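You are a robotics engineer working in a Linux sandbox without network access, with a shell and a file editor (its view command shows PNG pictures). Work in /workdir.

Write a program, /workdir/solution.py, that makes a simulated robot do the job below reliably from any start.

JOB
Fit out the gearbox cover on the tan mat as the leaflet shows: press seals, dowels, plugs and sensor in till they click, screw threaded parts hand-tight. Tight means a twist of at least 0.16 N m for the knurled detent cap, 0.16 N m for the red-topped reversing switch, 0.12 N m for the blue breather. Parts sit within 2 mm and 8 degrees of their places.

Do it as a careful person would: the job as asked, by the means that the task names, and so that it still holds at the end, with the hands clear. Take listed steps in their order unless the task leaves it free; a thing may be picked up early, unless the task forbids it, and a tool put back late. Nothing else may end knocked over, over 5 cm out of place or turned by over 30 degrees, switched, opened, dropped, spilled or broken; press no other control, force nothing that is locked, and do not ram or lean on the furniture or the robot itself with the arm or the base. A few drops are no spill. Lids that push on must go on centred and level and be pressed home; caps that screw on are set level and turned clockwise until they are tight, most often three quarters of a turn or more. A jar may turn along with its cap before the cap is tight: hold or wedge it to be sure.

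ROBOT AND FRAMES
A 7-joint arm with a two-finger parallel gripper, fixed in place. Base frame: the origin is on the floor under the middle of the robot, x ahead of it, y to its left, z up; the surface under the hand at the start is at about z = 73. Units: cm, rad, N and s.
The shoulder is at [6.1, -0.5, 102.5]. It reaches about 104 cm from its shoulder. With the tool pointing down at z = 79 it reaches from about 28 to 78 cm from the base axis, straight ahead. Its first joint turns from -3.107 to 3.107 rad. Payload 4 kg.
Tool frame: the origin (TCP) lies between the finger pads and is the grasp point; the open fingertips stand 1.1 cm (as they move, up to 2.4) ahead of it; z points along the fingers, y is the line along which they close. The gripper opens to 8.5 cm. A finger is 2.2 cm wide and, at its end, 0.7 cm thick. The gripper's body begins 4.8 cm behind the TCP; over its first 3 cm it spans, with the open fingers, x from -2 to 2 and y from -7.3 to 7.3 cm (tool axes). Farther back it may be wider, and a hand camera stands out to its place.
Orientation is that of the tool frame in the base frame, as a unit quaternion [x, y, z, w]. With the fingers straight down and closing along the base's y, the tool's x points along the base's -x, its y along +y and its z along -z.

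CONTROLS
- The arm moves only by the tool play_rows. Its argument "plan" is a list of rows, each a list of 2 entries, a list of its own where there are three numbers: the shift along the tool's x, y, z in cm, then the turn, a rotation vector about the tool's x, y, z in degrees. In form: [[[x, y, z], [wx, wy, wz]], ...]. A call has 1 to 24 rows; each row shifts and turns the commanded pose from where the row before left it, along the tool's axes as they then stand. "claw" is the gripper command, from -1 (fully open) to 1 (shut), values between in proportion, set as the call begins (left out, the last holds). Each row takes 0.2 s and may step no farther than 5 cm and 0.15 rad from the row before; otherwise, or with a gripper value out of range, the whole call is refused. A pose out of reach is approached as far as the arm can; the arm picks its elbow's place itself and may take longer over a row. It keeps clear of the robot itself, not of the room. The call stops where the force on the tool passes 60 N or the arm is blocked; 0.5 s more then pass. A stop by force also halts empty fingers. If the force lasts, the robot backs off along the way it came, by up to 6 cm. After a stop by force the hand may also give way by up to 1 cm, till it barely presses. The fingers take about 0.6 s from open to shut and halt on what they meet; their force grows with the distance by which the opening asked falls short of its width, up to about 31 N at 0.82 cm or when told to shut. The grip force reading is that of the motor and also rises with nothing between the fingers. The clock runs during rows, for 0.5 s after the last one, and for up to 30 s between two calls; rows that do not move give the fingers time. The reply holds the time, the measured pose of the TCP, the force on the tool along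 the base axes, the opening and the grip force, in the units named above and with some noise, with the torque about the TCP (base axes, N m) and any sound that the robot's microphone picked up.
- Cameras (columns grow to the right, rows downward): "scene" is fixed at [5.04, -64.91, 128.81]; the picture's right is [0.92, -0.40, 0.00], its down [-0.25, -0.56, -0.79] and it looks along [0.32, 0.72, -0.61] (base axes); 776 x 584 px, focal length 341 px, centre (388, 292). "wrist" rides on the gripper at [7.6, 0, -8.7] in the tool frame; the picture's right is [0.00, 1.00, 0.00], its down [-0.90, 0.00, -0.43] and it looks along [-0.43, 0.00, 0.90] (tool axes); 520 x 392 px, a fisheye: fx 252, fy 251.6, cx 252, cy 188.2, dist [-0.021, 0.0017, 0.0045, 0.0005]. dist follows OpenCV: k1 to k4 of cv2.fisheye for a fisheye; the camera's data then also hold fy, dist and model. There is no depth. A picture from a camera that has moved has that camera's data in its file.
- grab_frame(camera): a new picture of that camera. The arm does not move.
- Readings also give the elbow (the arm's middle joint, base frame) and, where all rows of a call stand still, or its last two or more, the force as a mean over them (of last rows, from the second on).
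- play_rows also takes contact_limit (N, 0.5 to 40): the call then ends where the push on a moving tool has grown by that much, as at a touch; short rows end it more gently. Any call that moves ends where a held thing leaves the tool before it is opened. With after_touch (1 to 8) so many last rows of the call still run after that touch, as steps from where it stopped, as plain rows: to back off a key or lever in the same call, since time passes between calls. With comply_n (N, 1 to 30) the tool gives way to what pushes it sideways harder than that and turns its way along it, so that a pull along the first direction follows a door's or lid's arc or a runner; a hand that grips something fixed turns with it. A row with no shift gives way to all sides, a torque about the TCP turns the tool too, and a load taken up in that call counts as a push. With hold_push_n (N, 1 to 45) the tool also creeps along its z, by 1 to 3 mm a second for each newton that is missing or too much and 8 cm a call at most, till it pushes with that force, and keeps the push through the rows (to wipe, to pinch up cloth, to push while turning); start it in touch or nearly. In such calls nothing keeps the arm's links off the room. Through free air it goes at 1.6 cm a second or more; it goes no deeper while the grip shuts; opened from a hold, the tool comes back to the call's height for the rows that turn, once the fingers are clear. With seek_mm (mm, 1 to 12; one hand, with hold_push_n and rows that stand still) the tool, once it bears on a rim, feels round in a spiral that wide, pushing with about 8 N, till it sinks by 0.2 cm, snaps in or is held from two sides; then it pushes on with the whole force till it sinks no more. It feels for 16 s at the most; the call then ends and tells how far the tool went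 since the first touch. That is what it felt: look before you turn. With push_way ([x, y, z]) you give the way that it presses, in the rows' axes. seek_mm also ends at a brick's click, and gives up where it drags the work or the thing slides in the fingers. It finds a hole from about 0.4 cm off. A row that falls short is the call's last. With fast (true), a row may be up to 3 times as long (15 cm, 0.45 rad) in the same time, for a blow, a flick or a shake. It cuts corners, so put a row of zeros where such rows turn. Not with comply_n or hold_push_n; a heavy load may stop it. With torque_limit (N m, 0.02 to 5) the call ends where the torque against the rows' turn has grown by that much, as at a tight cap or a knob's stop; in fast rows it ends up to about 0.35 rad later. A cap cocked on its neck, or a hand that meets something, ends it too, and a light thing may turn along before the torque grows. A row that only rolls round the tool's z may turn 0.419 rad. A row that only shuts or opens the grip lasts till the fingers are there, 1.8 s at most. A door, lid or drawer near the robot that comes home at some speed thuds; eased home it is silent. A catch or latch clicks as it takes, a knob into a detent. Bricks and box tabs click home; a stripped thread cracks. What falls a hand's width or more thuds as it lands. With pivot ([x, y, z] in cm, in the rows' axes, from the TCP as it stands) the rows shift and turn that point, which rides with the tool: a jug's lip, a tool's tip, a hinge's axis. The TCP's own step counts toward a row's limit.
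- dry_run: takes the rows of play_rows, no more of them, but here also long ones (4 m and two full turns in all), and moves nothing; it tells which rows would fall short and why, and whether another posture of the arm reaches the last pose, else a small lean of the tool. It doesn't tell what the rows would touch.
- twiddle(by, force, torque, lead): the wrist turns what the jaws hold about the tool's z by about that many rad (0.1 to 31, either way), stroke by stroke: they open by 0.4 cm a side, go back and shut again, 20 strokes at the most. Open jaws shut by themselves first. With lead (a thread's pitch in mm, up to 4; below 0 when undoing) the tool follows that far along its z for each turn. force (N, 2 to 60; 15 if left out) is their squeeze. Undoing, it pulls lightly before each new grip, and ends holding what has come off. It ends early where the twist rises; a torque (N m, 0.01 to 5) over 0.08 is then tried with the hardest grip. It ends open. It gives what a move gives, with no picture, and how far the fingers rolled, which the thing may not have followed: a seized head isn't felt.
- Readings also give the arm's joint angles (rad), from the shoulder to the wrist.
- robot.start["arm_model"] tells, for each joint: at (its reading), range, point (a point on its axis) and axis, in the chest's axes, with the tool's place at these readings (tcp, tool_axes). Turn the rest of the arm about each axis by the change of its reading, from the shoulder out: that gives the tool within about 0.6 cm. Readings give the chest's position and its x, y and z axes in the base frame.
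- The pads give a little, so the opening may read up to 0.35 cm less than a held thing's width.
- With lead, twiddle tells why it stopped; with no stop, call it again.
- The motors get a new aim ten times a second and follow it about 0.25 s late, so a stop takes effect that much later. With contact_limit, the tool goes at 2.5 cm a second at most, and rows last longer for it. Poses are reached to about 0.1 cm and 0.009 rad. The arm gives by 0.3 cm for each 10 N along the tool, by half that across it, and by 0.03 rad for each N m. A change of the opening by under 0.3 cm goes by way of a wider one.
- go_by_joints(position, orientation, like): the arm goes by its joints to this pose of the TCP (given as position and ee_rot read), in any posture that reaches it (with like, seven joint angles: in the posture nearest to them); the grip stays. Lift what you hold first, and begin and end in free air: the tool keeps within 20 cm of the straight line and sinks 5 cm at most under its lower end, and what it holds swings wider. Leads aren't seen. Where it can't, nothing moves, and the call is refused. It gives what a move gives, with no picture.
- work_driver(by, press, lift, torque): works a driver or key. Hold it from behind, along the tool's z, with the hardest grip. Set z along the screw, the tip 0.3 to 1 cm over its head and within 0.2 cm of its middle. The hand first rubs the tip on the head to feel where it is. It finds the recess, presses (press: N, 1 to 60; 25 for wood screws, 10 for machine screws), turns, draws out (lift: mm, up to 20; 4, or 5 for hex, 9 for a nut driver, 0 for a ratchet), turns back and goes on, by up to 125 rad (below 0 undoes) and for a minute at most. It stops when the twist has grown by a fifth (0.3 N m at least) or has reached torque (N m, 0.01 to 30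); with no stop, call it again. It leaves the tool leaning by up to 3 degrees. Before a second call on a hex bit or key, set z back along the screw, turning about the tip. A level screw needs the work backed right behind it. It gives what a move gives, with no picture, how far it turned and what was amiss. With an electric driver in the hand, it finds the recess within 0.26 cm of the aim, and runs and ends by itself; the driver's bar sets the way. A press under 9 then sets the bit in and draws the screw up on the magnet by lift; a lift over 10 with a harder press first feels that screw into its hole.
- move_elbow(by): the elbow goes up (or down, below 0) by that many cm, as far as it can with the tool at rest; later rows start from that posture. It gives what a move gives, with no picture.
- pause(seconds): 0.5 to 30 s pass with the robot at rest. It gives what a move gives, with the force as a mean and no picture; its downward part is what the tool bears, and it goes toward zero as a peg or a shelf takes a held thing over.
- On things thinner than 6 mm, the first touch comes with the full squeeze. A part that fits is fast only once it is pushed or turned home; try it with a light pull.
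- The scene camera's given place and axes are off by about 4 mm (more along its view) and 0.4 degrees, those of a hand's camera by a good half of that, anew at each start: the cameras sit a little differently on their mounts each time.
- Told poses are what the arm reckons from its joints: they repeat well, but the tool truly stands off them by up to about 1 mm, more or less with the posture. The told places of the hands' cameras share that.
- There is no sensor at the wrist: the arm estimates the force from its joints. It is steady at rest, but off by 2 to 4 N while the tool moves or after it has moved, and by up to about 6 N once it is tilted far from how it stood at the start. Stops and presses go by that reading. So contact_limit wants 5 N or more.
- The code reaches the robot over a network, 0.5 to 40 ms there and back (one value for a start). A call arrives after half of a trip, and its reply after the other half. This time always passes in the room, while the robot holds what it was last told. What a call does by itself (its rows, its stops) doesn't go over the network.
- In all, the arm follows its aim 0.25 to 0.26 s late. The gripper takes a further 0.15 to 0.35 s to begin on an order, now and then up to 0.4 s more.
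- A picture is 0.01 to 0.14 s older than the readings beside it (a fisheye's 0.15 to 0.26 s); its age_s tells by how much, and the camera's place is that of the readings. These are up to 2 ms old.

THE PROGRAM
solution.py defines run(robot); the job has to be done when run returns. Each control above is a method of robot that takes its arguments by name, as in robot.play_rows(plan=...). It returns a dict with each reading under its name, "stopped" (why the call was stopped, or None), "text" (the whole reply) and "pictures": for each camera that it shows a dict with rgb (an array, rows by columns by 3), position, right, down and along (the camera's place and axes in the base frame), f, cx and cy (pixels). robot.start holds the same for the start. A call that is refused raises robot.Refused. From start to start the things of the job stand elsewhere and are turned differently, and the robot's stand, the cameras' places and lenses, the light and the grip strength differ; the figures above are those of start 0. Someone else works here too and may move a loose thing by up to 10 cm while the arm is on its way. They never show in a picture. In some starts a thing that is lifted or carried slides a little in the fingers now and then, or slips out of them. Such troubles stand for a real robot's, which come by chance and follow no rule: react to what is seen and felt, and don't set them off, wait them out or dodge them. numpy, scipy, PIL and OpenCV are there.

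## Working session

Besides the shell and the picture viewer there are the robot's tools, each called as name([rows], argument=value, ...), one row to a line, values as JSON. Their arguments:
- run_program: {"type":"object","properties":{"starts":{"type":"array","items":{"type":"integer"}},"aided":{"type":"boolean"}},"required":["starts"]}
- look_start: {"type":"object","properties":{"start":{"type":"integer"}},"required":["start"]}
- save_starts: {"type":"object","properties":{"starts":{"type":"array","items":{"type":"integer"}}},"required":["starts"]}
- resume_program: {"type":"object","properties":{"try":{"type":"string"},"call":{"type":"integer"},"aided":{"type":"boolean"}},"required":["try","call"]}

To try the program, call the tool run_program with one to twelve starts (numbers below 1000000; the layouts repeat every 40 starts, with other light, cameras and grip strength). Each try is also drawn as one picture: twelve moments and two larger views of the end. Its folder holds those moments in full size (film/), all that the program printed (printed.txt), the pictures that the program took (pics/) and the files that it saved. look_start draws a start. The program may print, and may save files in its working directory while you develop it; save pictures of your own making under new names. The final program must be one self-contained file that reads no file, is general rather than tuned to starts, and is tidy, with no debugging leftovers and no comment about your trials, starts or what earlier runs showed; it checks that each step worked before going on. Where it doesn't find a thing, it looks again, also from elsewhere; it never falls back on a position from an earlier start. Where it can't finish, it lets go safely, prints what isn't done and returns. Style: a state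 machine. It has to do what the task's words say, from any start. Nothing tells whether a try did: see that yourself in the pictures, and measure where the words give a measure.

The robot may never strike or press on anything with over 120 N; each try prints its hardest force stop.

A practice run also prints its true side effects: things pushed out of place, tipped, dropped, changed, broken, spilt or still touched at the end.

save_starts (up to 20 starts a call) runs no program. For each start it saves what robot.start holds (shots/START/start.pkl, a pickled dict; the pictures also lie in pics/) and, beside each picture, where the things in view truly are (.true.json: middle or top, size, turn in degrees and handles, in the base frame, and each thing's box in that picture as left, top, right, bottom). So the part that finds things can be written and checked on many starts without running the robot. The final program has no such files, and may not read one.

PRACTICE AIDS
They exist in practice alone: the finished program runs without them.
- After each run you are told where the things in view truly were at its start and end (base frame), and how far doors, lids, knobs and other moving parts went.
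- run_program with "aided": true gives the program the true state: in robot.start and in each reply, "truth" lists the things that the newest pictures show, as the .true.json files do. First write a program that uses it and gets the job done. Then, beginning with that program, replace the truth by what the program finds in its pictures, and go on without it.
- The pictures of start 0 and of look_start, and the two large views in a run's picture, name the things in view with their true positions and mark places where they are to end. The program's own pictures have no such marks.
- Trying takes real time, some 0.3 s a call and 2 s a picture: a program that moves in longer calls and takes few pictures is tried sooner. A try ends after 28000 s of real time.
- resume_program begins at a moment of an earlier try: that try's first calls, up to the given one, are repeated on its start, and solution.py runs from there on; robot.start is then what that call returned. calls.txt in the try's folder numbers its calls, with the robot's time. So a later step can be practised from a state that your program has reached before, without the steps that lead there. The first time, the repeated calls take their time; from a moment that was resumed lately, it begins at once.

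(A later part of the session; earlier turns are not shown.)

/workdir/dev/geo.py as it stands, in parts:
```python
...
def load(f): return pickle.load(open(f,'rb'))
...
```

```bash
cd /workdir && cat src/10_base.py
```

```text
"""Fit out the gearbox cover in the order of its leaflet.

Units are cm, rad and N. The cover's frame has its origin midway between the dowel
bores, x towards the leaflet and y to the left; heights are those of the base frame.
"""
from collections import namedtuple

import cv2
import numpy as np
from scipy.ndimage import map_coordinates
from scipy.optimize import least_squares
from scipy.spatial.transform import Rotation

TABLE = 73.0
UP = np.array([0.0, 0.0, 1.0])

Bore = namedtuple("Bore", "x y rim radius boss")
BORES = {
    "large": Bore(0.2, 8.8, 76.94, 2.41, 3.0),
    "small": Bore(3.4, 1.6, 76.94, 1.81, 2.4),
    "detent": Bore(5.0, -4.6, 78.54, 0.79, 1.5),
    "vent": Bore(1.2, -9.8, 78.23, 0.65, 1.2),
    "switch": Bore(-5.2, -11.2, 77.62, 0.85, 1.6),
    "sensor": Bore(-1.8, -3.6, 78.02, 0.85, 1.4),
    "dowel 1": Bore(-5.8, 12.7, 77.33, 0.73, 1.3),
    "dowel 2": Bore(5.8, -12.7, 77.33, 0.73, 1.3),
    "port 1": Bore(6.4, 6.2, 77.23, 1.07, 1.6),
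    "port 2": Bore(-6.0, 7.0, 77.23, 1.07, 1.6),
    "port 3": Bore(-5.2, 1.8, 77.23, 1.07, 1.6),
}


# ---------------------------------------------------------------- geometry

def wrap(angle):
    return (angle + np.pi) % (2 * np.pi) - np.pi


def turn_z(angle):
    c, s = np.cos(angle), np.sin(angle)
    return np.array([[c, -s, 0.0], [s, c, 0.0], [0.0, 0.0, 1.0]])


def flat(angle):
    return np.array([np.cos(angle), np.sin(angle), 0.0])


def at_height(point, z):
    return np.array([point[0], point[1], z], float)


def ring(count):
    angles = np.linspace(0, 2 * np.pi, count, endpoint=False)
    return np.stack([np.cos(angles), np.sin(angles), 0 * angles], 1)


def box_points(xs, ys, zs, step):
    """A grid of points that fills a box."""
    axes = [np.linspace(a, b, int(abs(b - a) / step) + 2) for a, b in (xs, ys, zs)]
    return np.stack(np.meshgrid(*axes), -1).reshape(-1, 3)


class Frame:
    """A level frame: a place on the floor plan and a turn about the vertical."""

    def __init__(self, x, y, angle):
        self.origin, self.angle, self.axes = np.array([x, y, 0.0]), angle, turn_z(angle)

    def to_base(self, points):
        return np.asarray(points, float) @ self.axes.T + self.origin

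    def to_local(self, points):
        return (np.asarray(points, float) - self.origin) @ self.axes


# ---------------------------------------------------------------- the arm

SHOULDER = np.array([6.1, -0.5, 102.5])
WRIST_TO_TCP = 30.95
ARM_SPAN = (30.0, 72.0)
MAX_SWIVEL = 2.6
FULL_OPENING = 8.5

# Heading is the direction in which the hand camera stands off the tool's axis;
# tilt swings the fingers towards that side, about the line along which they close.
Pose = namedtuple("Pose", "point heading tilt")


def tool_axes(heading, tilt):
    lean = Rotation.from_euler("y", tilt).as_matrix()
    return turn_z(heading) @ np.diag([1.0, -1.0, -1.0]) @ lean


def bearing_of(point):
    return np.arctan2(point[1] - SHOULDER[1], point[0] - SHOULDER[0])


def reachable(pose):
    wrist = pose.point - WRIST_TO_TCP * tool_axes(pose.heading, pose.tilt)[:, 2]
    return (ARM_SPAN[0] < np.linalg.norm(wrist - SHOULDER) < ARM_SPAN[1]
            and abs(pose.heading - bearing_of(wrist)) < MAX_SWIVEL)


def fingertip(opening):
    """How far the fingertips stand ahead of the TCP."""
    return np.sqrt(32.5 - (opening / 2 - 0.63) ** 2) - 3.3


def between(a, b, share):
    return Pose(*(u + (v - u) * share for u, v in zip(a, b)))


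def shifted(pose, shift):
    return pose._replace(point=pose.point + shift)


class Arm:
    """Moves the tool through poses and keeps the newest readings."""

    STILL = [[0.0, 0.0, 0.0], [0.0, 0.0, 0.0]]

    def __init__(self, robot):
        self.robot = robot
        self.sounds = []
        self.read(robot.start)

    def read(self, reply):
        self.reply = reply
        self.point = np.array(reply["position"], float)
        self.axes = Rotation.from_quat(reply["ee_rot"]).as_matrix()
        self.opening = reply["grip_width"]
        self.joints = reply["joint angles"]
        self.stopped = reply["stopped"]
        self.sounds += [line for line in reply["text"].split("\n") if line.startswith("heard")]
        heading = np.arctan2(self.axes[0, 1], -self.axes[1, 1])
        expected = bearing_of(self.point) + self.joints[6]
        heading = expected + wrap(heading - expected)
        tilt = np.arctan2(self.axes[:, 2] @ flat(heading), -self.axes[2, 2])
        self.pose = Pose(self.point, heading, tilt)

    def heard(self, *words):
        return any(word in sound for sound in self.sounds for word in words)

    def play(self, rows, opening=None, **options):
        if opening is not None:
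            options["claw"] = float(np.clip(1 - 2 * opening / FULL_OPENING, -1, 1))
        for first in range(0, len(rows), 24):
            self.read(self.robot.play_rows(plan=rows[first:first + 24], **options))
            if self.stopped:
                return False
        return True

    def wait(self, rows=1, **options):
        return self.play([self.STILL] * rows, **options)

    def go(self, *poses, step=4.5, rest=0, **options):
        """Straight lines through the poses; False if the call was stopped."""
        rows, last, point, axes = [], self.pose, self.point, self.axes
        for pose in poses:
            turn = np.hypot(pose.heading - last.heading, pose.tilt - last.tilt)
            count = int(max(np.linalg.norm(pose.point - last.point) / step, turn / 0.125)) + 1
            for i in range(1, count + 1):
                via = between(last, pose, i / count)
                ahead = tool_axes(via.heading, via.tilt)
                spin = Rotation.from_matrix(axes.T @ ahead).as_rotvec()
                spin *= min(1.0, 0.148 / (np.linalg.norm(spin) + 1e-9))
                rows.append([(axes.T @ (via.point - point)).tolist(), np.degrees(spin).tolist()])
                point, axes = via.point, axes @ Rotation.from_rotvec(spin).as_matrix()
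            last = pose
        return self.play(rows + [self.STILL] * rest, **options)

    def settle(self, pose, within=0.05):
        """Works off what friction leaves of a move."""
        for _ in range(3):
            if np.linalg.norm((self.point - pose.point)[:2]) < within:
                break
            self.go(pose)

    def unfold(self, point):
        """To a point in free air, with the elbow up and the wrist joint in mid-range."""
        heading = bearing_of(point)
        self.read(self.robot.go_by_joints(
            position=[float(v) for v in point],
            orientation=Rotation.from_matrix(tool_axes(heading, 0)).as_quat().tolist(),
            like=[float(heading), 0.3, 0.0, 1.5, 0.0, 1.3, 0.0]))


# ---------------------------------------------------------------- the hand camera

def finger_boxes(opening):
    """The gripper's moving parts as (x, y, z) ranges in the tool frame."""
    half, tip = opening / 2, fingertip(opening)
    for side in (-1, 1):
        for wide, inner, outer, low, high in ((1.1, 0.0, 0.7, 0.0, 3.8),
                                              (1.1, 0.7, 1.35, 0.65, 2.0),
                                              (1.35, 0.7, 2.0, 1.9, 3.2),
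                                              (1.9, 0.3, 3.1, 3.2, 5.6)):
            yield (-wide, wide), (side * (half + inner), side * (half + outer)), (tip - high, tip - low)


class View:
    """One picture of the hand camera. The mount is its shift and turn from the told place."""

    def __init__(self, picture, arm, mount):
        self.picture = picture
        self.rgb = np.asarray(picture["rgb"], np.float32)
        self.grey = np.log(cv2.GaussianBlur(self.rgb.mean(2), (0, 0), 0.6) + 12)
        self.tool = arm.point, arm.axes
        self.opening = arm.opening
        self.remount(mount)
        self.free = self.unblocked()

    def remount(self, mount):
        told = np.stack([self.picture[key] for key in ("right", "down", "along")], 1)
        self.eye = self.picture["position"] + told @ mount[:3]
        self.axes = told @ Rotation.from_rotvec(mount[3:]).as_matrix()

    def lens(self, angle):
        k, square = self.picture["dist"], angle * angle
        return 1 + square * (k[0] + square * (k[1] + square * (k[2] + square * k[3])))

    def project(self, points):
        p, pic = (points - self.eye) @ self.axes, self.picture
        off = np.hypot(p[..., 0], p[..., 1]) + 1e-9
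        angle = np.minimum(np.arctan2(off, p[..., 2]), 1.5)
        scale = angle * self.lens(angle) / off
        return np.stack([pic["cx"] + pic["f"] * scale * p[..., 0],
                         pic["cy"] + pic["fy"] * scale * p[..., 1]], -1)

    def rays(self, pixels):
        pic = self.picture
        x, y = (pixels[..., 0] - pic["cx"]) / pic["f"], (pixels[..., 1] - pic["cy"]) / pic["fy"]
        angle = bent = np.hypot(x, y) + 1e-9
        for _ in range(3):
            angle = bent / self.lens(angle)
        scale = np.sin(angle) / bent
        return np.stack([x * scale, y * scale, np.cos(angle)], -1) @ self.axes.T

    def on_level(self, pixels, z):
        rays = self.rays(pixels)
        return self.eye + rays * ((z - self.eye[2]) / np.minimum(rays[..., 2], -1e-3))[..., None]

    def unblocked(self):
        """The pixels that show neither the gripper nor the lens's dark rim."""
        rows, columns = self.grey.shape
        free = np.zeros((rows, columns), np.uint8)
        cv2.circle(free, (int(self.picture["cx"]), int(self.picture["cy"])), 258, 1, -1)
        free[[0, -1]] = free[:, [0, -1]] = 0
        point, axes = self.tool
        links = [((-2.0, 2.0), (y, y + 2.5), (-9.0, -4.0)) for y in (-7.5, -5.0, 2.5, 5.0)]
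        links.append(((-2.0, 2.0), (-2.5, 2.5), (-9.0, -4.6)))
        for box in links + list(finger_boxes(self.opening)):
            pixels = self.project(point + box_points(*box, 2.0) @ axes.T)
            cv2.fillConvexPoly(free, cv2.convexHull(pixels.round().astype(np.int32)), 0)
        return cv2.erode(free, np.ones((5, 5), np.uint8)).astype(np.float32)

    def sees(self, pixels):
        return sample(self.free, pixels) > 0.99


def sample(image, pixels):
    """Bilinear values of an image at an array of pixel places."""
    shape, count = pixels.shape[:-1], pixels[..., 0].size
    grid = np.zeros((count // 1024 + 1, 1024, 2), np.float32)
    grid.reshape(-1, 2)[:count] = pixels.reshape(-1, 2)
    values = cv2.remap(image, grid, None, cv2.INTER_LINEAR)
    return values.reshape(-1, *image.shape[2:])[:count].reshape(shape + image.shape[2:])


# ---------------------------------------------------------------- finding the cover

def bore_centre(cover, name):
    bore = BORES[name]
    return cover.to_base([bore.x, bore.y, bore.rim])


def search_cover(view):
    """Matches the pattern of dark bores; gives the best frame and its score."""
    cell, half = 0.25, 220
    corner = view.on_level(np.array([view.picture["cx"], view.picture["cy"] - 30]), 77.4)[:2] - half * cell
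    x, y = np.meshgrid(*(corner[:, None] + cell * np.arange(2 * half)))
    maps = {}
    for name, bore in BORES.items():
        pixels = view.project(np.stack([x, y, 0 * x + bore.rim], -1))
        grey, seen = sample(view.grey, pixels), view.sees(pixels)
        sides = []
        for way in ring(8):
            grid = np.zeros((41, 41), np.float32)
            for radius, sign in ((bore.radius + 0.25, 1), (bore.radius - 0.4, -1)):
                column, row = (20 + way[:2] * radius / cell).round().astype(int)
                grid[row, column] += sign
            sides.append(cv2.filter2D(grey, -1, grid))
        contrast = np.sort(sides, 0)[:3].mean(0)
        maps[name] = np.clip(contrast / (0.15 if bore.radius > 1.5 else 0.35), 0, 1) * seen
    maps = {name: cv2.dilate(m.astype(np.float32), np.ones((3, 3))) + 0.2 * m.astype(np.float32)
            for name, m in maps.items()}
    best = (-1.0, None)
    for angle in np.radians(np.arange(-180, 180, 1.5)):
        total = np.zeros((2 * half - 120,) * 2, np.float32)
        for name, bore in BORES.items():
            column, row = (60 + turn_z(angle)[:2, :2] @ [bore.x, bore.y] / cell).round().astype(int)
            total += maps[name][row:row + len(total), column:column + len(total)]
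        _, score, _, place = cv2.minMaxLoc(total)
        if score > best[0]:
            best = (score, Frame(*(corner + (np.array(place) + 60) * cell), angle))
    return best[1], best[0] / (1.2 * len(BORES))


def rim_pixels(view, centre, radius, reach):
    """Where a bore's dark inside meets its bright rim, within reach of the expected circle."""
    ways, radii = ring(32), radius + np.linspace(-reach, reach, 25)
    pixels = view.project(centre + ways[:, None] * radii[:, None])
    slope = np.gradient(np.exp(sample(view.grey, pixels)), axis=1)
    peak = slope.max(1, keepdims=True)
    weight = np.clip(slope - 0.6 * peak, 0, None) + 1e-9
    good = (view.sees(pixels).all(1) & (peak[:, 0] > 0.35 * np.median(peak))
            & (peak[:, 0] > 0) & (abs(slope.argmax(1) - 12) < 12))
    found = (weight * radii).sum(1) / weight.sum(1)
    return view.project(centre + ways * found[:, None])[good]


def rim_misfit(view, pixels, centre, radius):
    """Distances in pixels of rim points from a circle; blur may widen all of them alike."""
    off = np.linalg.norm(view.on_level(pixels, centre[2]) - centre, axis=1) - radius
    return (off - 0.8 * off.mean()) * view.picture["f"] / np.linalg.norm(centre - view.eye)


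def fit_cover(views, cover, mount):
    """Refines the cover's frame and the camera's mount together."""
    values = np.r_[cover.origin[:2], cover.angle, mount]
    spread = np.r_[[0.3] * 3, [0.004] * 3]

    def apply(values):
        for view in views:
            view.remount(values[3:])
        return Frame(*values[:3])

    def misfit(values):
        frame = apply(values)
        parts = [rim_misfit(view, pixels, bore_centre(frame, name), BORES[name].radius)
                 for view, name, pixels in rims]
        return np.concatenate(parts + [values[3:] / spread])

    for reach in (0.6, 0.45, 0.3, 0.2):
        frame = apply(values)
        rims = [(view, name, rim_pixels(view, bore_centre(frame, name), bore.radius, reach))
                for view in views for name, bore in BORES.items()]
        rims = [rim for rim in rims if len(rim[2]) >= 26]
        if len(rims) < 5:
            return cover, mount, np.inf
        fit = least_squares(misfit, values, loss="soft_l1", f_scale=0.3,
                            x_scale=np.r_[0.1, 0.1, 0.01, spread], max_nfev=15)
        values = fit.x
    return apply(values), values[3:], np.median(abs(fit.fun))


def find_bore(view, centre, radius):
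    """The middle of an empty bore near where it is expected, or None."""
    found = centre.copy()
    for reach in (0.35, 0.2):
        pixels = rim_pixels(view, found, radius, reach)
        if len(pixels) < 18:
            return None
        fit = least_squares(lambda xy: rim_misfit(view, pixels, at_height(xy, centre[2]), radius),
                            found[:2], loss="soft_l1", f_scale=0.3)
        found = at_height(fit.x, centre[2])
    good = np.median(abs(fit.fun)) < 0.45 and np.linalg.norm(found - centre) < 0.35
    return found if good else None
```

```bash
cd /workdir && cat src/20_world.py dev/collect.py dev/geo.py
```

```text
# ---------------------------------------------------------------- the parts

# A part is a stack of convex prisms on its own z axis, with its foot at the origin.
# The marks are discs on the prism's upper face, as (radius, look).
Prism = namedtuple("Prism", "outline low high wall face marks")
# Width is what the jaws close on, hold the fingertips' height above the foot, flats the
# angle between the ways in which the jaws can close, rest the axis' slope when it lies.
Kind = namedtuple("Kind", "name count stack width hold flats rest")


def drum(radius, low, high, wall, face, *marks):
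    return Prism(radius * ring(20)[:, :2], low, high, wall, face, marks)


def block(xs, ys, low, high, wall, face):
    corners = [(xs[0], ys[0]), (xs[1], ys[0]), (xs[1], ys[1]), (xs[0], ys[1])]
    return Prism(np.array(corners), low, high, wall, face, ())


def bearing(name, radius, height, hole):
    marks = (radius - 0.28, "cage"), (hole + 0.28, "steel"), (hole, "hole")
    return Kind(name, 1, [drum(radius, 0, height, "mirror", "steel", *marks)], 2 * radius, 0.55, 0, 0.0)


def seal(name, radius, height, hole, look):
    return Kind(name, 1, [drum(radius, 0, height, look, look, (hole, "hole"))], 2 * radius, 0.3, 0, 0.0)


EAR = np.vstack([1.2 * ring(20)[:11, :2] @ turn_z(np.pi / 2)[:2, :2].T,
                 0.7 * ring(12)[:7, :2] @ turn_z(-np.pi / 2)[:2, :2].T + [2.1, 0]])
LARGE_BEARING = bearing("large ball bearing", 2.35, 1.5, 1.2)
SMALL_BEARING = bearing("small ball bearing", 1.75, 1.4, 0.8)
LARGE_SEAL = seal("large oil seal", 2.85, 1.2, 1.15, "brown")
SMALL_SEAL = seal("small oil seal", 2.25, 1.1, 0.85, "black")
PLUNGER = Kind("detent plunger", 1, [drum(0.73, 0, 1.1, "mirror", "steel"),
                                     drum(0.41, 1.1, 3.8, "stem", "steel")], 0.82, 2.5, 0, -0.12)
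SPRING = Kind("green detent spring", 1, [drum(0.7, 0, 2.6, "green", "green")], 1.42, 1.5, 0, 0.0)
CAP = Kind("knurled detent cap", 1, [drum(1.53, 0, 2.7, "knurl", "brass")], 3.08, 1.2, 0, 0.0)
BREATHER = Kind("blue breather", 1, [drum(0.55, 0, 1.1, "stem", "steel"), drum(0.85, 1.1, 1.8, "stem", "steel"),
                                     drum(1.25, 1.8, 3.1, "blue", "blue"), drum(0.8, 3.1, 3.4, "blue", "dome")],
                2.48, 1.9, 0, 0.35)
SWITCH = Kind("red-topped reversing switch", 1,
              [drum(0.8, 0, 0.9, "stem", "steel"), Prism(1.56 * ring(6)[:, :2], 0.9, 2.2, "mirror", "steel", ()),
               drum(0.9, 2.2, 3.3, "red", "red")], 2.68, 1.1, np.pi / 3, 0.0)
SENSOR = Kind("black speed sensor", 1,
              [drum(0.8, 0, 1.7, "black", "black"), Prism(EAR, 1.7, 2.1, "black", "black", ()),
               block((-0.75, 0.75), (-0.9, 0.9), 2.1, 3.6, "black", "black"),
               block((-0.5, 0.5), (-0.7, 0.7), 3.6, 4.4, "grey", "grey")], 1.65, 2.4, np.pi / 2, 0.0)
DOWEL = Kind("hollow dowel", 2, [drum(0.7, 0, 2.2, "black", "steel", (0.5, "black"))], 1.4, 1.25, 0, 0.0)
PLUG = Kind("yellow port plug", 3, [drum(1.0, 0, 0.7, "yellow", "yellow"),
                                    drum(1.5, 0.7, 1.7, "yellow", "yellow", (1.22, "cup"))], 2.96, 0.85, 0, 0.0)
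KINDS = (LARGE_BEARING, SMALL_BEARING, LARGE_SEAL, SMALL_SEAL, PLUNGER, SPRING, CAP, BREATHER, SWITCH,
         SENSOR, DOWEL, PLUG)


class Part:
    """A part where it was seen: the middle of its foot, and its axes as columns."""

    def __init__(self, kind, foot, axes=np.eye(3), score=0.0):
        self.kind, self.foot, self.axes, self.score = kind, np.array(foot, float), axes, score
        self.length = kind.stack[-1].high
        self.middle = self.foot + axes[:, 2] * self.length / 2
        self.upright = axes[2, 2] > 0.95

    def place(self, outline, z):
        return self.foot + np.c_[outline, np.full(len(outline), z)] @ self.axes.T

    def corners(self):
        return np.vstack([self.place(p.outline, z) for p in self.kind.stack for z in (p.low, p.high)])

    def post(self):
        """The upright cylinder round it: x, y, radius and top."""
        corners = self.corners()
        (x, y), radius = cv2.minEnclosingCircle(corners[:, :2].astype(np.float32))
        return x, y, radius, corners[:, 2].max()


# ---------------------------------------------------------------- the station

# Fixed things in the cover's frame, as x range, y range and top.
PLATE = ((-9.2, 9.2), (-15.2, 15.2), 73.7)
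CASTING = ((-8.0, 8.0), (-14.2, 14.2), 76.2)
RACK = ((-8.0, 9.5), (-22.4, -18.8), 74.5)
SIDE_BENCH = ((-40.0, 40.0), (-120.0, -39.0), 84.0)
WALL = ((33.0, 60.0), (-120.0, 120.0), 200.0)
NEXT_JOB = ((-22.0, 32.0), (40.0, 120.0), 76.5)
NEXT_LEAFLET = ((8.0, 32.0), (48.0, 120.0), 100.0)
MAT = ((-21.3, 31.3), (-35.7, 35.3))
LEAFLET_HALF, LEAFLET_DEPTH, LEAFLET_TOP, LEAFLET_LEAN = 21.0, 19.3, 99.5, np.radians(30)


def box_gap(points, xs, ys, top):
    """Signed distance from a box that stands on the table."""
    off = np.stack([np.maximum(xs[0] - points[..., 0], points[..., 0] - xs[1]),
                    np.maximum(ys[0] - points[..., 1], points[..., 1] - ys[1]), points[..., 2] - top])
    return np.linalg.norm(np.maximum(off, 0), axis=0) + np.minimum(off.max(0), 0)


def post_gap(points, x, y, radius, top):
    """Signed distance from an upright cylinder."""
    side, above = np.hypot(points[..., 0] - x, points[..., 1] - y) - radius, points[..., 2] - top
    return np.hypot(np.maximum(side, 0), np.maximum(above, 0)) + np.minimum(np.maximum(side, above), 0)


def hand_points(opening):
    """The hand as balls in the tool frame: their middles and radii."""
    fingers = np.vstack([box_points(*box, 0.9) for box in finger_boxes(opening)])
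    span = max(6.3, opening / 2 + 3.1) - 1.2
    balls = [(x, y, z, 1.4) for x in (-0.8, 0.8) for y in np.linspace(-span, span, 9) for z in (-5.8, -7.6)]
    balls += [(0, 0, z, 4.6) for z in (-12, -15, -19, -24, -29, -33)]
    balls += [(x, y, -9.6, 2.2) for x in (4.5, 7.8) for y in (-0.8, 0.8)]
    balls += [(5.6, y, -17.5, 2.4) for y in (-3, 0, 3)]
    balls = np.vstack([np.c_[fingers, np.zeros(len(fingers))], balls])
    return balls[:, :3], balls[:, 3]


class Station:
    """What is known of the room: the cover, the leaflet, and loose and fitted parts."""

    def __init__(self, cover):
        self.cover = cover
        self.leaflet = Frame(*cover.to_base([11.0, 0, 0])[:2], cover.angle)
        self.leaflet_half = LEAFLET_HALF + 11
        self.loose = []
        self.fitted = []

    def gap(self, points, skip=None):
        """Distance of points from all that stands on the table."""
        local, paper = self.cover.to_local(points), self.leaflet.to_local(points)
        gaps = [box_gap(local, *box) for box in (PLATE, CASTING, RACK, SIDE_BENCH, WALL, NEXT_JOB, NEXT_LEAFLET)]
        front = (paper[..., 2] - TABLE) * np.sin(LEAFLET_LEAN) - paper[..., 0] * np.cos(LEAFLET_LEAN)
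        sides = (-self.leaflet_half, self.leaflet_half)
        gaps.append(np.maximum(front, box_gap(paper, (0, LEAFLET_DEPTH), sides, LEAFLET_TOP)))
        posts = [(*bore_centre(self.cover, name)[:2], bore.boss, bore.rim) for name, bore in BORES.items()]
        posts += [part.post() for part in self.loose + self.fitted if part is not skip]
        low = points[..., 2].min()
        gaps += [post_gap(points, *post) for post in posts if post[3] > low - 6]
        return np.min(gaps, 0)

    def room(self, poses, opening, skip=None):
        """For each pose, the hand's distance from the nearest thing."""
        middles, radii = hand_points(opening)
        points = np.array([pose.point + middles @ tool_axes(pose.heading, pose.tilt).T for pose in poses])
        above_table = np.where(radii > 0, points[..., 2] - TABLE, np.inf)
        return (np.minimum(self.gap(points, skip), above_table) - radii).min(1)

    def viewpoint(self, target, distance, swivel=0.0):
        """A free pose from which the camera looks down at a point as steeply as it can."""
        eye, sight = np.array([7.6, 0, -8.7]), np.array([-0.21, 0, 0.978])
        options = []
        for farther in (0, 5, 10, 16):
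            for off in np.radians(np.arange(-90, 91, 15)):
                for tilt in np.radians(np.arange(0, 49, 6)):
                    heading = bearing_of(target) + swivel + off
                    point = target - tool_axes(heading, tilt) @ (eye + (distance + farther) * sight)
                    pose = Pose(point, heading, tilt)
                    if reachable(pose):
                        options.append((abs(tilt - 0.2) + 0.3 * abs(off) + 0.05 * farther, pose))
        options.sort(key=lambda option: option[0])
        return next((pose for _, pose in options if self.room([pose], FULL_OPENING)[0] > 2.5), None)

    def route(self, start, goal, opening, load=None):
        """Poses that lead to the goal over the things in between, as low as is safe.

        The load is the held part's corners in the tool frame.
        """
        front = [at_height(self.cover.to_base([min(x, -2.0), y, 0]), 0)
                 for x, y, _ in (self.cover.to_local(pose.point) for pose in (start, goal))]
        detours = [[], [front[0]], [front[1]], front]
        for lift, detour in ((lift, d) for lift in np.arange(0, 30, 1.5) for d in detours[:1 + 3 * (lift > 7)]):
            height = max(start.point[2], goal.point[2], min(start.point[2], goal.point[2]) + lift)
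            stops = [start.point] + detour + [goal.point]
            way = np.r_[0, np.cumsum([np.linalg.norm((b - a)[:2]) + 1e-3 for a, b in zip(stops, stops[1:])])]
            poses = [between(start, goal, s)._replace(point=at_height(p, height))
                     for p, s in zip(stops, way / way[-1])]
            checks = [between(a, b, s) for a, b in zip(poses, poses[1:])
                      for s in np.linspace(0, 1, 8 + int(np.linalg.norm(b.point - a.point) / 1.5))]
            room = self.room(checks, opening).min()
            if load is not None:
                points = np.array([p.point + load @ tool_axes(p.heading, p.tilt).T for p in checks])
                room = min(room, self.gap(points).min())
            ends = self.room([shifted(poses[0], 8 * UP), shifted(poses[-1], 8 * UP)], opening).min()
            if room > min(1.0, 0.7 * ends):
                return poses + [goal]
        return [start._replace(point=at_height(start.point, 106)), goal._replace(point=at_height(goal.point, 106)), goal]

import pickle,time
def grip_pose(part,heading,tilt):
    k=part.kind; s=0.5*min(1,tilt/0.35)
    h=max(k.hold+0.5*(1.1-s)*np.sin(tilt),0.18+(1.1-s)*np.sin(tilt))
    return Pose(part.foot+h*UP-tool_axes(heading,tilt)@[-s,0,fingertip(k.width)],heading,tilt)
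def run(robot):
    arm=Arm(robot); mount=np.zeros(6); D=[]; truth=robot.start['truth']
    def look(tag):
        o=robot.grab_frame(camera='wrist'); v=View(o['pictures']['wrist'],arm,mount)
        D.append(dict(tag=tag,pic=o['pictures']['wrist'],point=arm.point,axes=arm.axes,opening=arm.opening,truth=o['truth'],joints=arm.joints)); return v
    cover,score=search_cover(View(robot.start['pictures']['wrist'],arm,mount))
    arm.go(arm.pose._replace(point=at_height(arm.point,110)))
    first=bearing_of(cover.origin) if score>0.5 else 0.4
    arm.unfold(at_height(SHOULDER+40*flat(first),110))
    for b in (first,first-0.8,first+0.8,first-1.6):
        arm.go(Pose(at_height(SHOULDER+54*flat(b),106),b,0.25),rest=2)
        v=look('high'); cover,score=search_cover(v); print('cover',cover.origin,cover.angle,score)
        if score>0.6: break
    views=[v]; cover,mount,err=fit_cover(views,cover,mount); st=Station(cover)
    def visit(pose,tag):
        if pose is None: print('no pose',tag); return
        ok=arm.go(*st.route(arm.pose,pose,8.5),rest=2)
        print(tag,np.round(pose.point,1),np.round(np.degrees([pose.heading-bearing_of(pose.point),pose.tilt])),'err',np.round(np.linalg.norm(arm.point-pose.point),2),arm.joints,arm.stopped)
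        return look(tag)
    for sw,d in ((-1.5,21),(0,27),(1.5,21)):
        views.append(visit(st.viewpoint(cover.to_base([-2,0,77]),d,sw),'cal'))
    t=time.time(); cover,mount,err=fit_cover(views,cover,mount); print('fit',cover.origin,np.degrees(cover.angle),np.round(mount,4),err,time.time()-t); st=Station(cover)
    for x,y in ((16,30),(-10,26),(-15,0),(-10,-26),(14,-29)):
        visit(st.viewpoint(cover.to_base([x,y,73]),28),'survey')
    K={k.name:k for k in KINDS}
    parts=[Part(K[t['name']],at_height(t['centre'],73)) for t in truth if t['name'] in K]
    st.loose=parts; st.leaflet_half=23
    parts.sort(key=lambda p:np.arctan2(*cover.to_local(p.foot)[[1,0]]*[1,-1]))
    for p in parts:
        opts=[]
        for off in np.radians(np.arange(-90,91,15)):
            for tilt in np.radians(np.arange(0,49,4)):
                g=grip_pose(p,bearing_of(p.foot)+off,tilt); l=shifted(g,-6*tool_axes(g.heading,g.tilt)[:,2])
                if reachable(g) and reachable(l): opts.append((tilt+0.1*abs(off),l)); break
        opts.sort(key=lambda o:o[0])
        st.leaflet_half=30 if abs(cover.to_local(p.foot)[1])>0 else 23
        l=next((l for _,l in opts if st.room([l],8.5)[0]>0.5),None)
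        visit(l,'near '+p.kind.name)
    pickle.dump(dict(D=D,cover=(*cover.origin[:2],cover.angle),mount=mount),open('data.pkl','wb'))
import numpy as np, cv2, pickle
def project(pic,P):
    P=np.asarray(P,float); d=P-np.asarray(pic['position'])
    x=d@np.asarray(pic['right']); y=d@np.asarray(pic['down']); z=d@np.asarray(pic['along'])
    if pic.get('model')=='fisheye':
        r=np.hypot(x,y)+1e-12; t=np.arctan2(r,z); k=pic['dist']; t2=t*t
        s=t*(1+t2*(k[0]+t2*(k[1]+t2*(k[2]+t2*k[3]))))/r
        return np.stack([pic['cx']+pic['f']*x*s,pic['cy']+pic['fy']*y*s],-1)
    return np.stack([pic['cx']+pic['f']*x/z,pic['cy']+pic['f']*y/z],-1)
def warp(pic,o,ex,ey,w,h,interp=cv2.INTER_CUBIC):
    X,Y=np.meshgrid(np.arange(w),np.arange(h))
    uv=project(pic,np.asarray(o)+X[...,None]*np.asarray(ex)+Y[...,None]*np.asarray(ey)).astype(np.float32)
    return cv2.remap(pic['rgb'],uv[...,0],uv[...,1],interp)
def load(f): return pickle.load(open(f,'rb'))
def save(f,im): cv2.imwrite(f,np.ascontiguousarray(im[...,::-1]) if im.ndim==3 else im)
```

```bash
cd /workdir && cat runs/008_start13/printed.txt | head -50; python3 -c "
import pickle,numpy as np,cv2
for s in (13,17,6,4):
    d=pickle.load(open(f'runs/008_start{s}/data.pkl','rb'))
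    print(s,len(d['D']),[x['tag'][:12] for x in d['D']])
    ims=[x['pic']['rgb'] for x in d['D']]
    ims=ims[:9]
    M=np.vstack([np.hstack(ims[i:i+3]) for i in range(0,9,3)])
    cv2.imwrite(f'/tmp/m{s}.png',M[...,::-1])
print(d['D'][4]['truth'][:6]); print({k:(v if k!='rgb' else v.shape) for k,v in d['D'][4]['pic'].items()})
"
```

```text
cover [68.65842567 26.03543047  0.        ] 0.7853981633974483 0.999999913302335
cal [65.  29.7 87.9] [-91.  12.] err 18.08 [0.571, 1.073, 0.283, 0.04, -0.035, 2.025, -1.489] None
cal [62.4 22.6 93.9] [ 0. 12.] err 0.07 [0.367, 0.646, -0.014, 1.316, -0.002, 0.974, 0.016] None
cal [69.3 19.4 87.9] [91. 12.] err 0.07 [0.07, 1.049, -0.415, 0.756, 0.152, 1.377, 1.573] None
fit [68.63437566 26.23189574  0.        ] 44.731385632673565 [-2.035e-01  6.160e-02 -3.853e-01 -2.500e-03  2.000e-04 -4.000e-04] 0.1205494792649032 0.44373583793640137
survey [55.2 54.6 90.9] [ 0. 12.] err 0.04 [0.812, 1.026, -0.084, 0.648, 0.077, 1.265, -0.024] None
survey [39.3 33.7 90.9] [ 0. 12.] err 0.12 [0.689, 0.414, -0.122, 1.85, 0.068, 0.67, -0.038] None
survey [52.7 14.  90.9] [ 0. 12.] err 0.15 [0.311, 0.426, 0.033, 1.815, -0.024, 0.688, 0.035] None
survey [74.3  0.6 90.9] [ 0. 12.] err 0.06 [0.066, 0.857, 0.138, 1.002, -0.124, 1.084, 0.079] None
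survey [88.3 13.6 88.3] [-0. 30.] err 0.05 [0.194, 1.086, 0.103, 0.709, -0.124, 0.826, 0.063] None
near hollow dowel [85.1  1.2 82.4] [ 0. 20.] err 0.04 [0.045, 1.138, 0.113, 0.712, -0.134, 0.946, 0.066] None
near detent plunger [78.  11.6 83.9] [0. 8.] err 0.04 [0.185, 1.121, 0.099, 0.649, -0.099, 1.236, 0.042] None
near small oil seal [82.7 -2.8 81.4] [ 0. 12.] err 0.05 [-0.01, 1.216, 0.12, 0.525, -0.12, 1.199, 0.049] None
near blue breather [78.2  1.1 83.3] [0. 4.] err 0.05 [0.037, 1.171, 0.112, 0.546, -0.112, 1.353, 0.042] None
near small ball bearing [70.9  1.1 81.8] [0. 0.] err 0.05 [0.068, 1.016, 0.138, 0.944, -0.126, 1.19, 0.077] None
near red-topped reversing switch [68.2 12.9 82.5] [0. 0.] err 0.1 [0.248, 0.979, 0.101, 1.005, -0.087, 1.166, 0.052] None
near black speed sensor [56.6 19.8 83.8] [0. 0.] err 0.09 [0.394, 0.752, 0.049, 1.447, -0.047, 0.942, 0.049] None
near yellow port plug [51.7 27.3 82.2] [0. 0.] err 0.12 [0.545, 0.757, 0.01, 1.503, -0.003, 0.881, 0.016] None
near knurled detent cap [39.7 31.1 82.5] [0. 0.] err 0.1 [0.709, 0.623, -0.049, 1.775, 0.044, 0.742, -0.023] None
near green detent spring [47.7 31.2 82.9] [0. 0.] err 0.04 [0.623, 0.726, -0.026, 1.539, 0.019, 0.876, -0.002] None
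near yellow port plug [32.  39.7 82.2] [0. 0.] err 0.12 [0.923, 0.665, -0.108, 1.71, 0.103, 0.773, -0.086] None
near large ball bearing [42.9 40.9 81.7] [0. 0.] err 0.12 [0.798, 0.803, -0.058, 1.426, 0.047, 0.913, -0.023] None
near hollow dowel [41.4 49.5 82.7] [0. 0.] err 0.06 [0.915, 0.909, -0.075, 1.157, 0.072, 1.077, -0.042] None
near yellow port plug [52.5 54.9 82.2] [-0.  4.] err 0.07 [0.852, 1.187, -0.054, 0.552, 0.049, 1.339, -0.007] None
no pose near large oil seal
13 23 ['high', 'cal', 'cal', 'cal', 'survey', 'survey', 'survey', 'survey', 'survey', 'near hollow ', 'near detent ', 'near small o', 'near blue br', 'near small b', 'near red-top', 'near black s', 'near yellow ', 'near knurled', 'near green d', 'near yellow ', 'near large b', 'near hollow ', 'near yellow ']
17 24 ['high', 'cal', 'cal', 'cal', 'survey', 'survey', 'survey', 'survey', 'survey', 'near small b', 'near small o', 'near blue br', 'near black s', 'near hollow ', 'near red-top', 'near detent ', 'near green d', 'near yellow ', 'near hollow ', 'near knurled', 'near yellow ', 'near yellow ', 'near large b', 'near large o']
6 24 ['high', 'cal', 'cal', 'cal', 'survey', 'survey', 'survey', 'survey', 'survey', 'near red-top', 'near black s', 'near blue br', 'near detent ', 'near small o', 'near yellow ', 'near small b', 'near hollow ', 'near green d', 'near yellow ', 'near large b', 'near large o', 'near yellow ', 'near hollow ', 'near knurled']
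4 22 ['high', 'cal', 'cal', 'cal', 'survey', 'survey', 'survey', 'survey', 'survey', 'near detent ', 'near red-top', 'near black s', 'near small o', 'near blue br', 'near hollow ', 'near small b', 'near yellow ', 'near green d', 'near hollow ', 'near large o', 'near yellow ', 'near knurled']
[{'name': 'large ball bearing', 'centre': [49.5, 59.7, 73.8], 'size': [4.7, 4.7, 1.5], 'yaw': 82.0, 'tilt': 0, 'foot_top_z': [73.0, 74.5]}, {'name': 'small ball bearing', 'centre': [50.1, 8.2, 73.7], 'size': [3.5, 3.5, 1.4], 'yaw': -30.0, 'tilt': 0, 'foot_top_z': [73.0, 74.4]}, {'name': 'detent plunger', 'centre': [66.1, 29.4, 73.6], 'size': [1.5, 1.5, 3.8], 'yaw': -121.0, 'tilt': 97, 'foot_top_z': [72.4, 74.9]}, {'name': 'green detent spring', 'centre': [34.2, 21.2, 74.3], 'size': [1.4, 1.4, 2.6], 'yaw': -48.0, 'tilt': 0, 'foot_top_z': [73.0, 75.6]}, {'name': 'large oil seal', 'centre': [25.9, 31.9, 73.6], 'size': [5.7, 5.7, 1.2], 'yaw': 135.0, 'tilt': 0, 'foot_top_z': [73.0, 74.2]}, {'name': 'small oil seal', 'centre': [67.2, -6.7, 73.6], 'size': [4.5, 4.5, 1.1], 'yaw': 4.0, 'tilt': 0, 'foot_top_z': [73.0, 74.1]}]
{'position': array([ 48.  ,  55.02, 101.11]), 'right': array([ 0.7986, -0.6019,  0.0023]), 'down': array([-0.5865, -0.7772,  0.2277]), 'along': array([-0.1353, -0.1831, -0.9737]), 'f': 252.0, 'cx': 252.0, 'cy': 188.2, 'fy': 251.6, 'dist': array([-0.021 ,  0.0017,  0.0045,  0.0005]), 'model': 'fisheye', 'age_s': 0.237, 'rgb': (392, 520, 3)}
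```

View /tmp/m13.png

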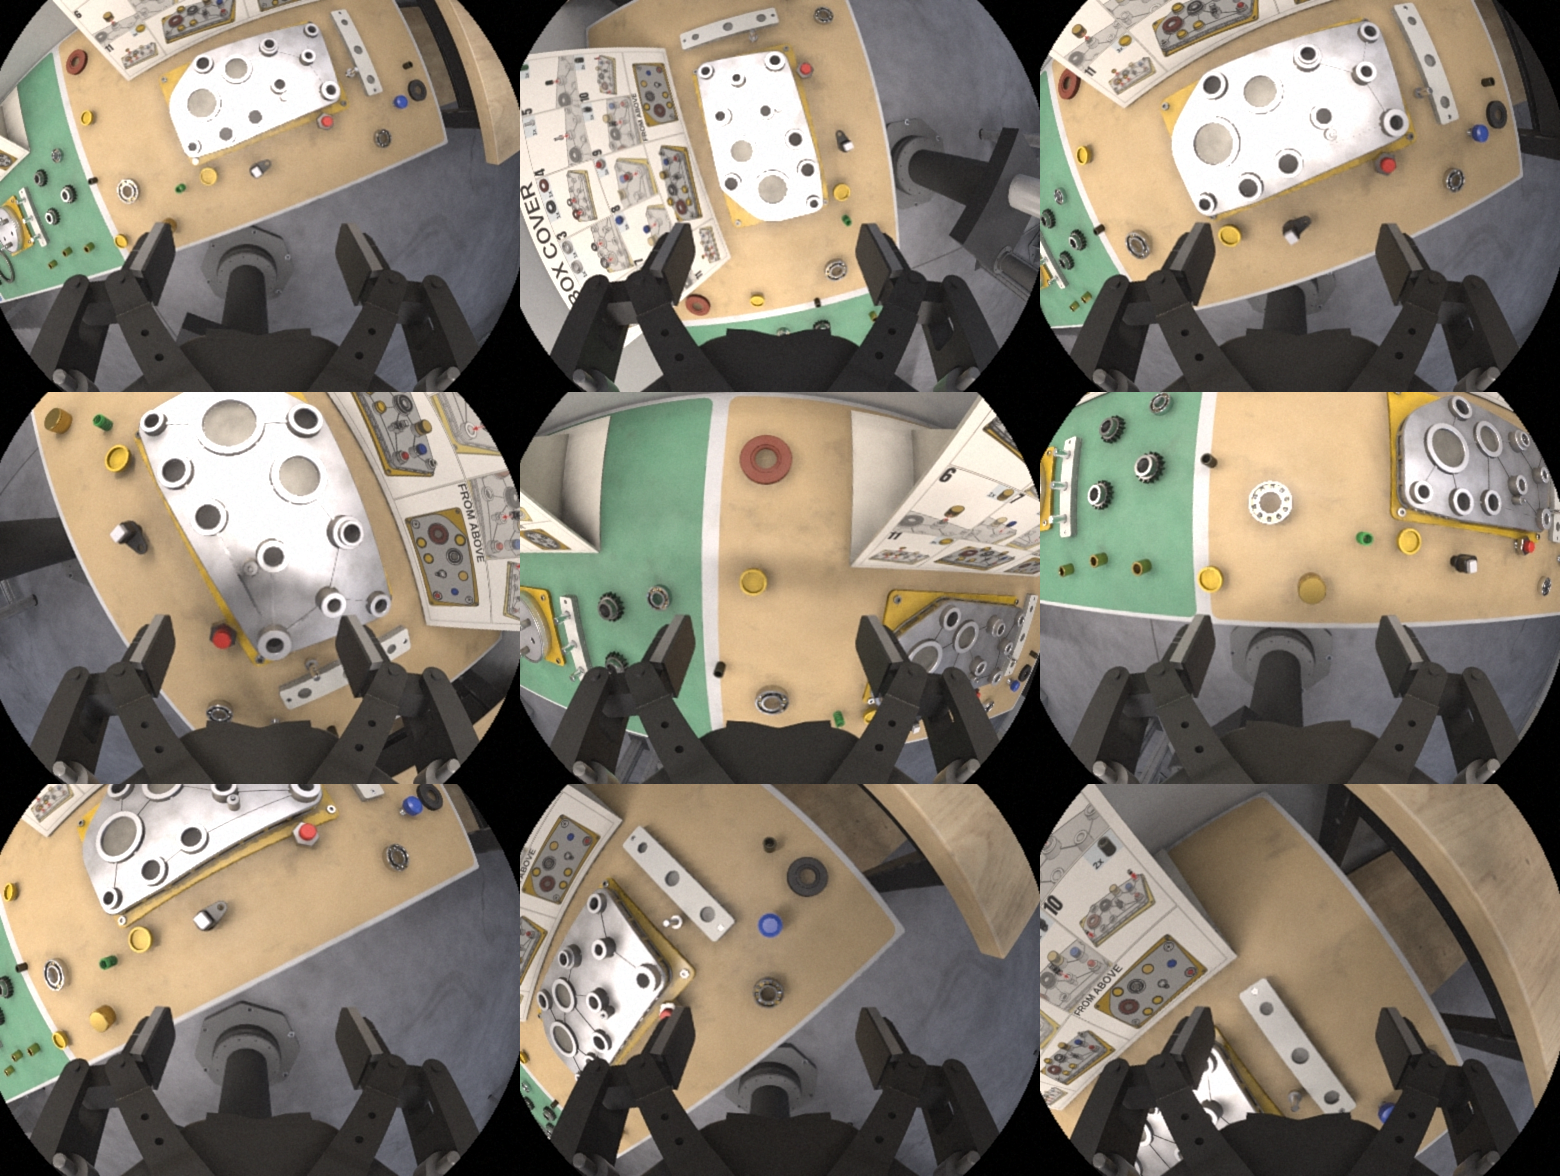

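```bash
cd /workdir && python3 -c "
import pickle,numpy as np,cv2
for s in (13,17,6,4):
    d=pickle.load(open(f'runs/008_start{s}/data.pkl','rb'))
    ims=[x['pic']['rgb'] for x in d['D']][9:21]
    M=np.vstack([np.hstack(ims[i:i+4]) for i in range(0,12,4)])
    cv2.imwrite(f'/tmp/n{s}.png',M[...,::-1])
"
```

```text
(no output)
```

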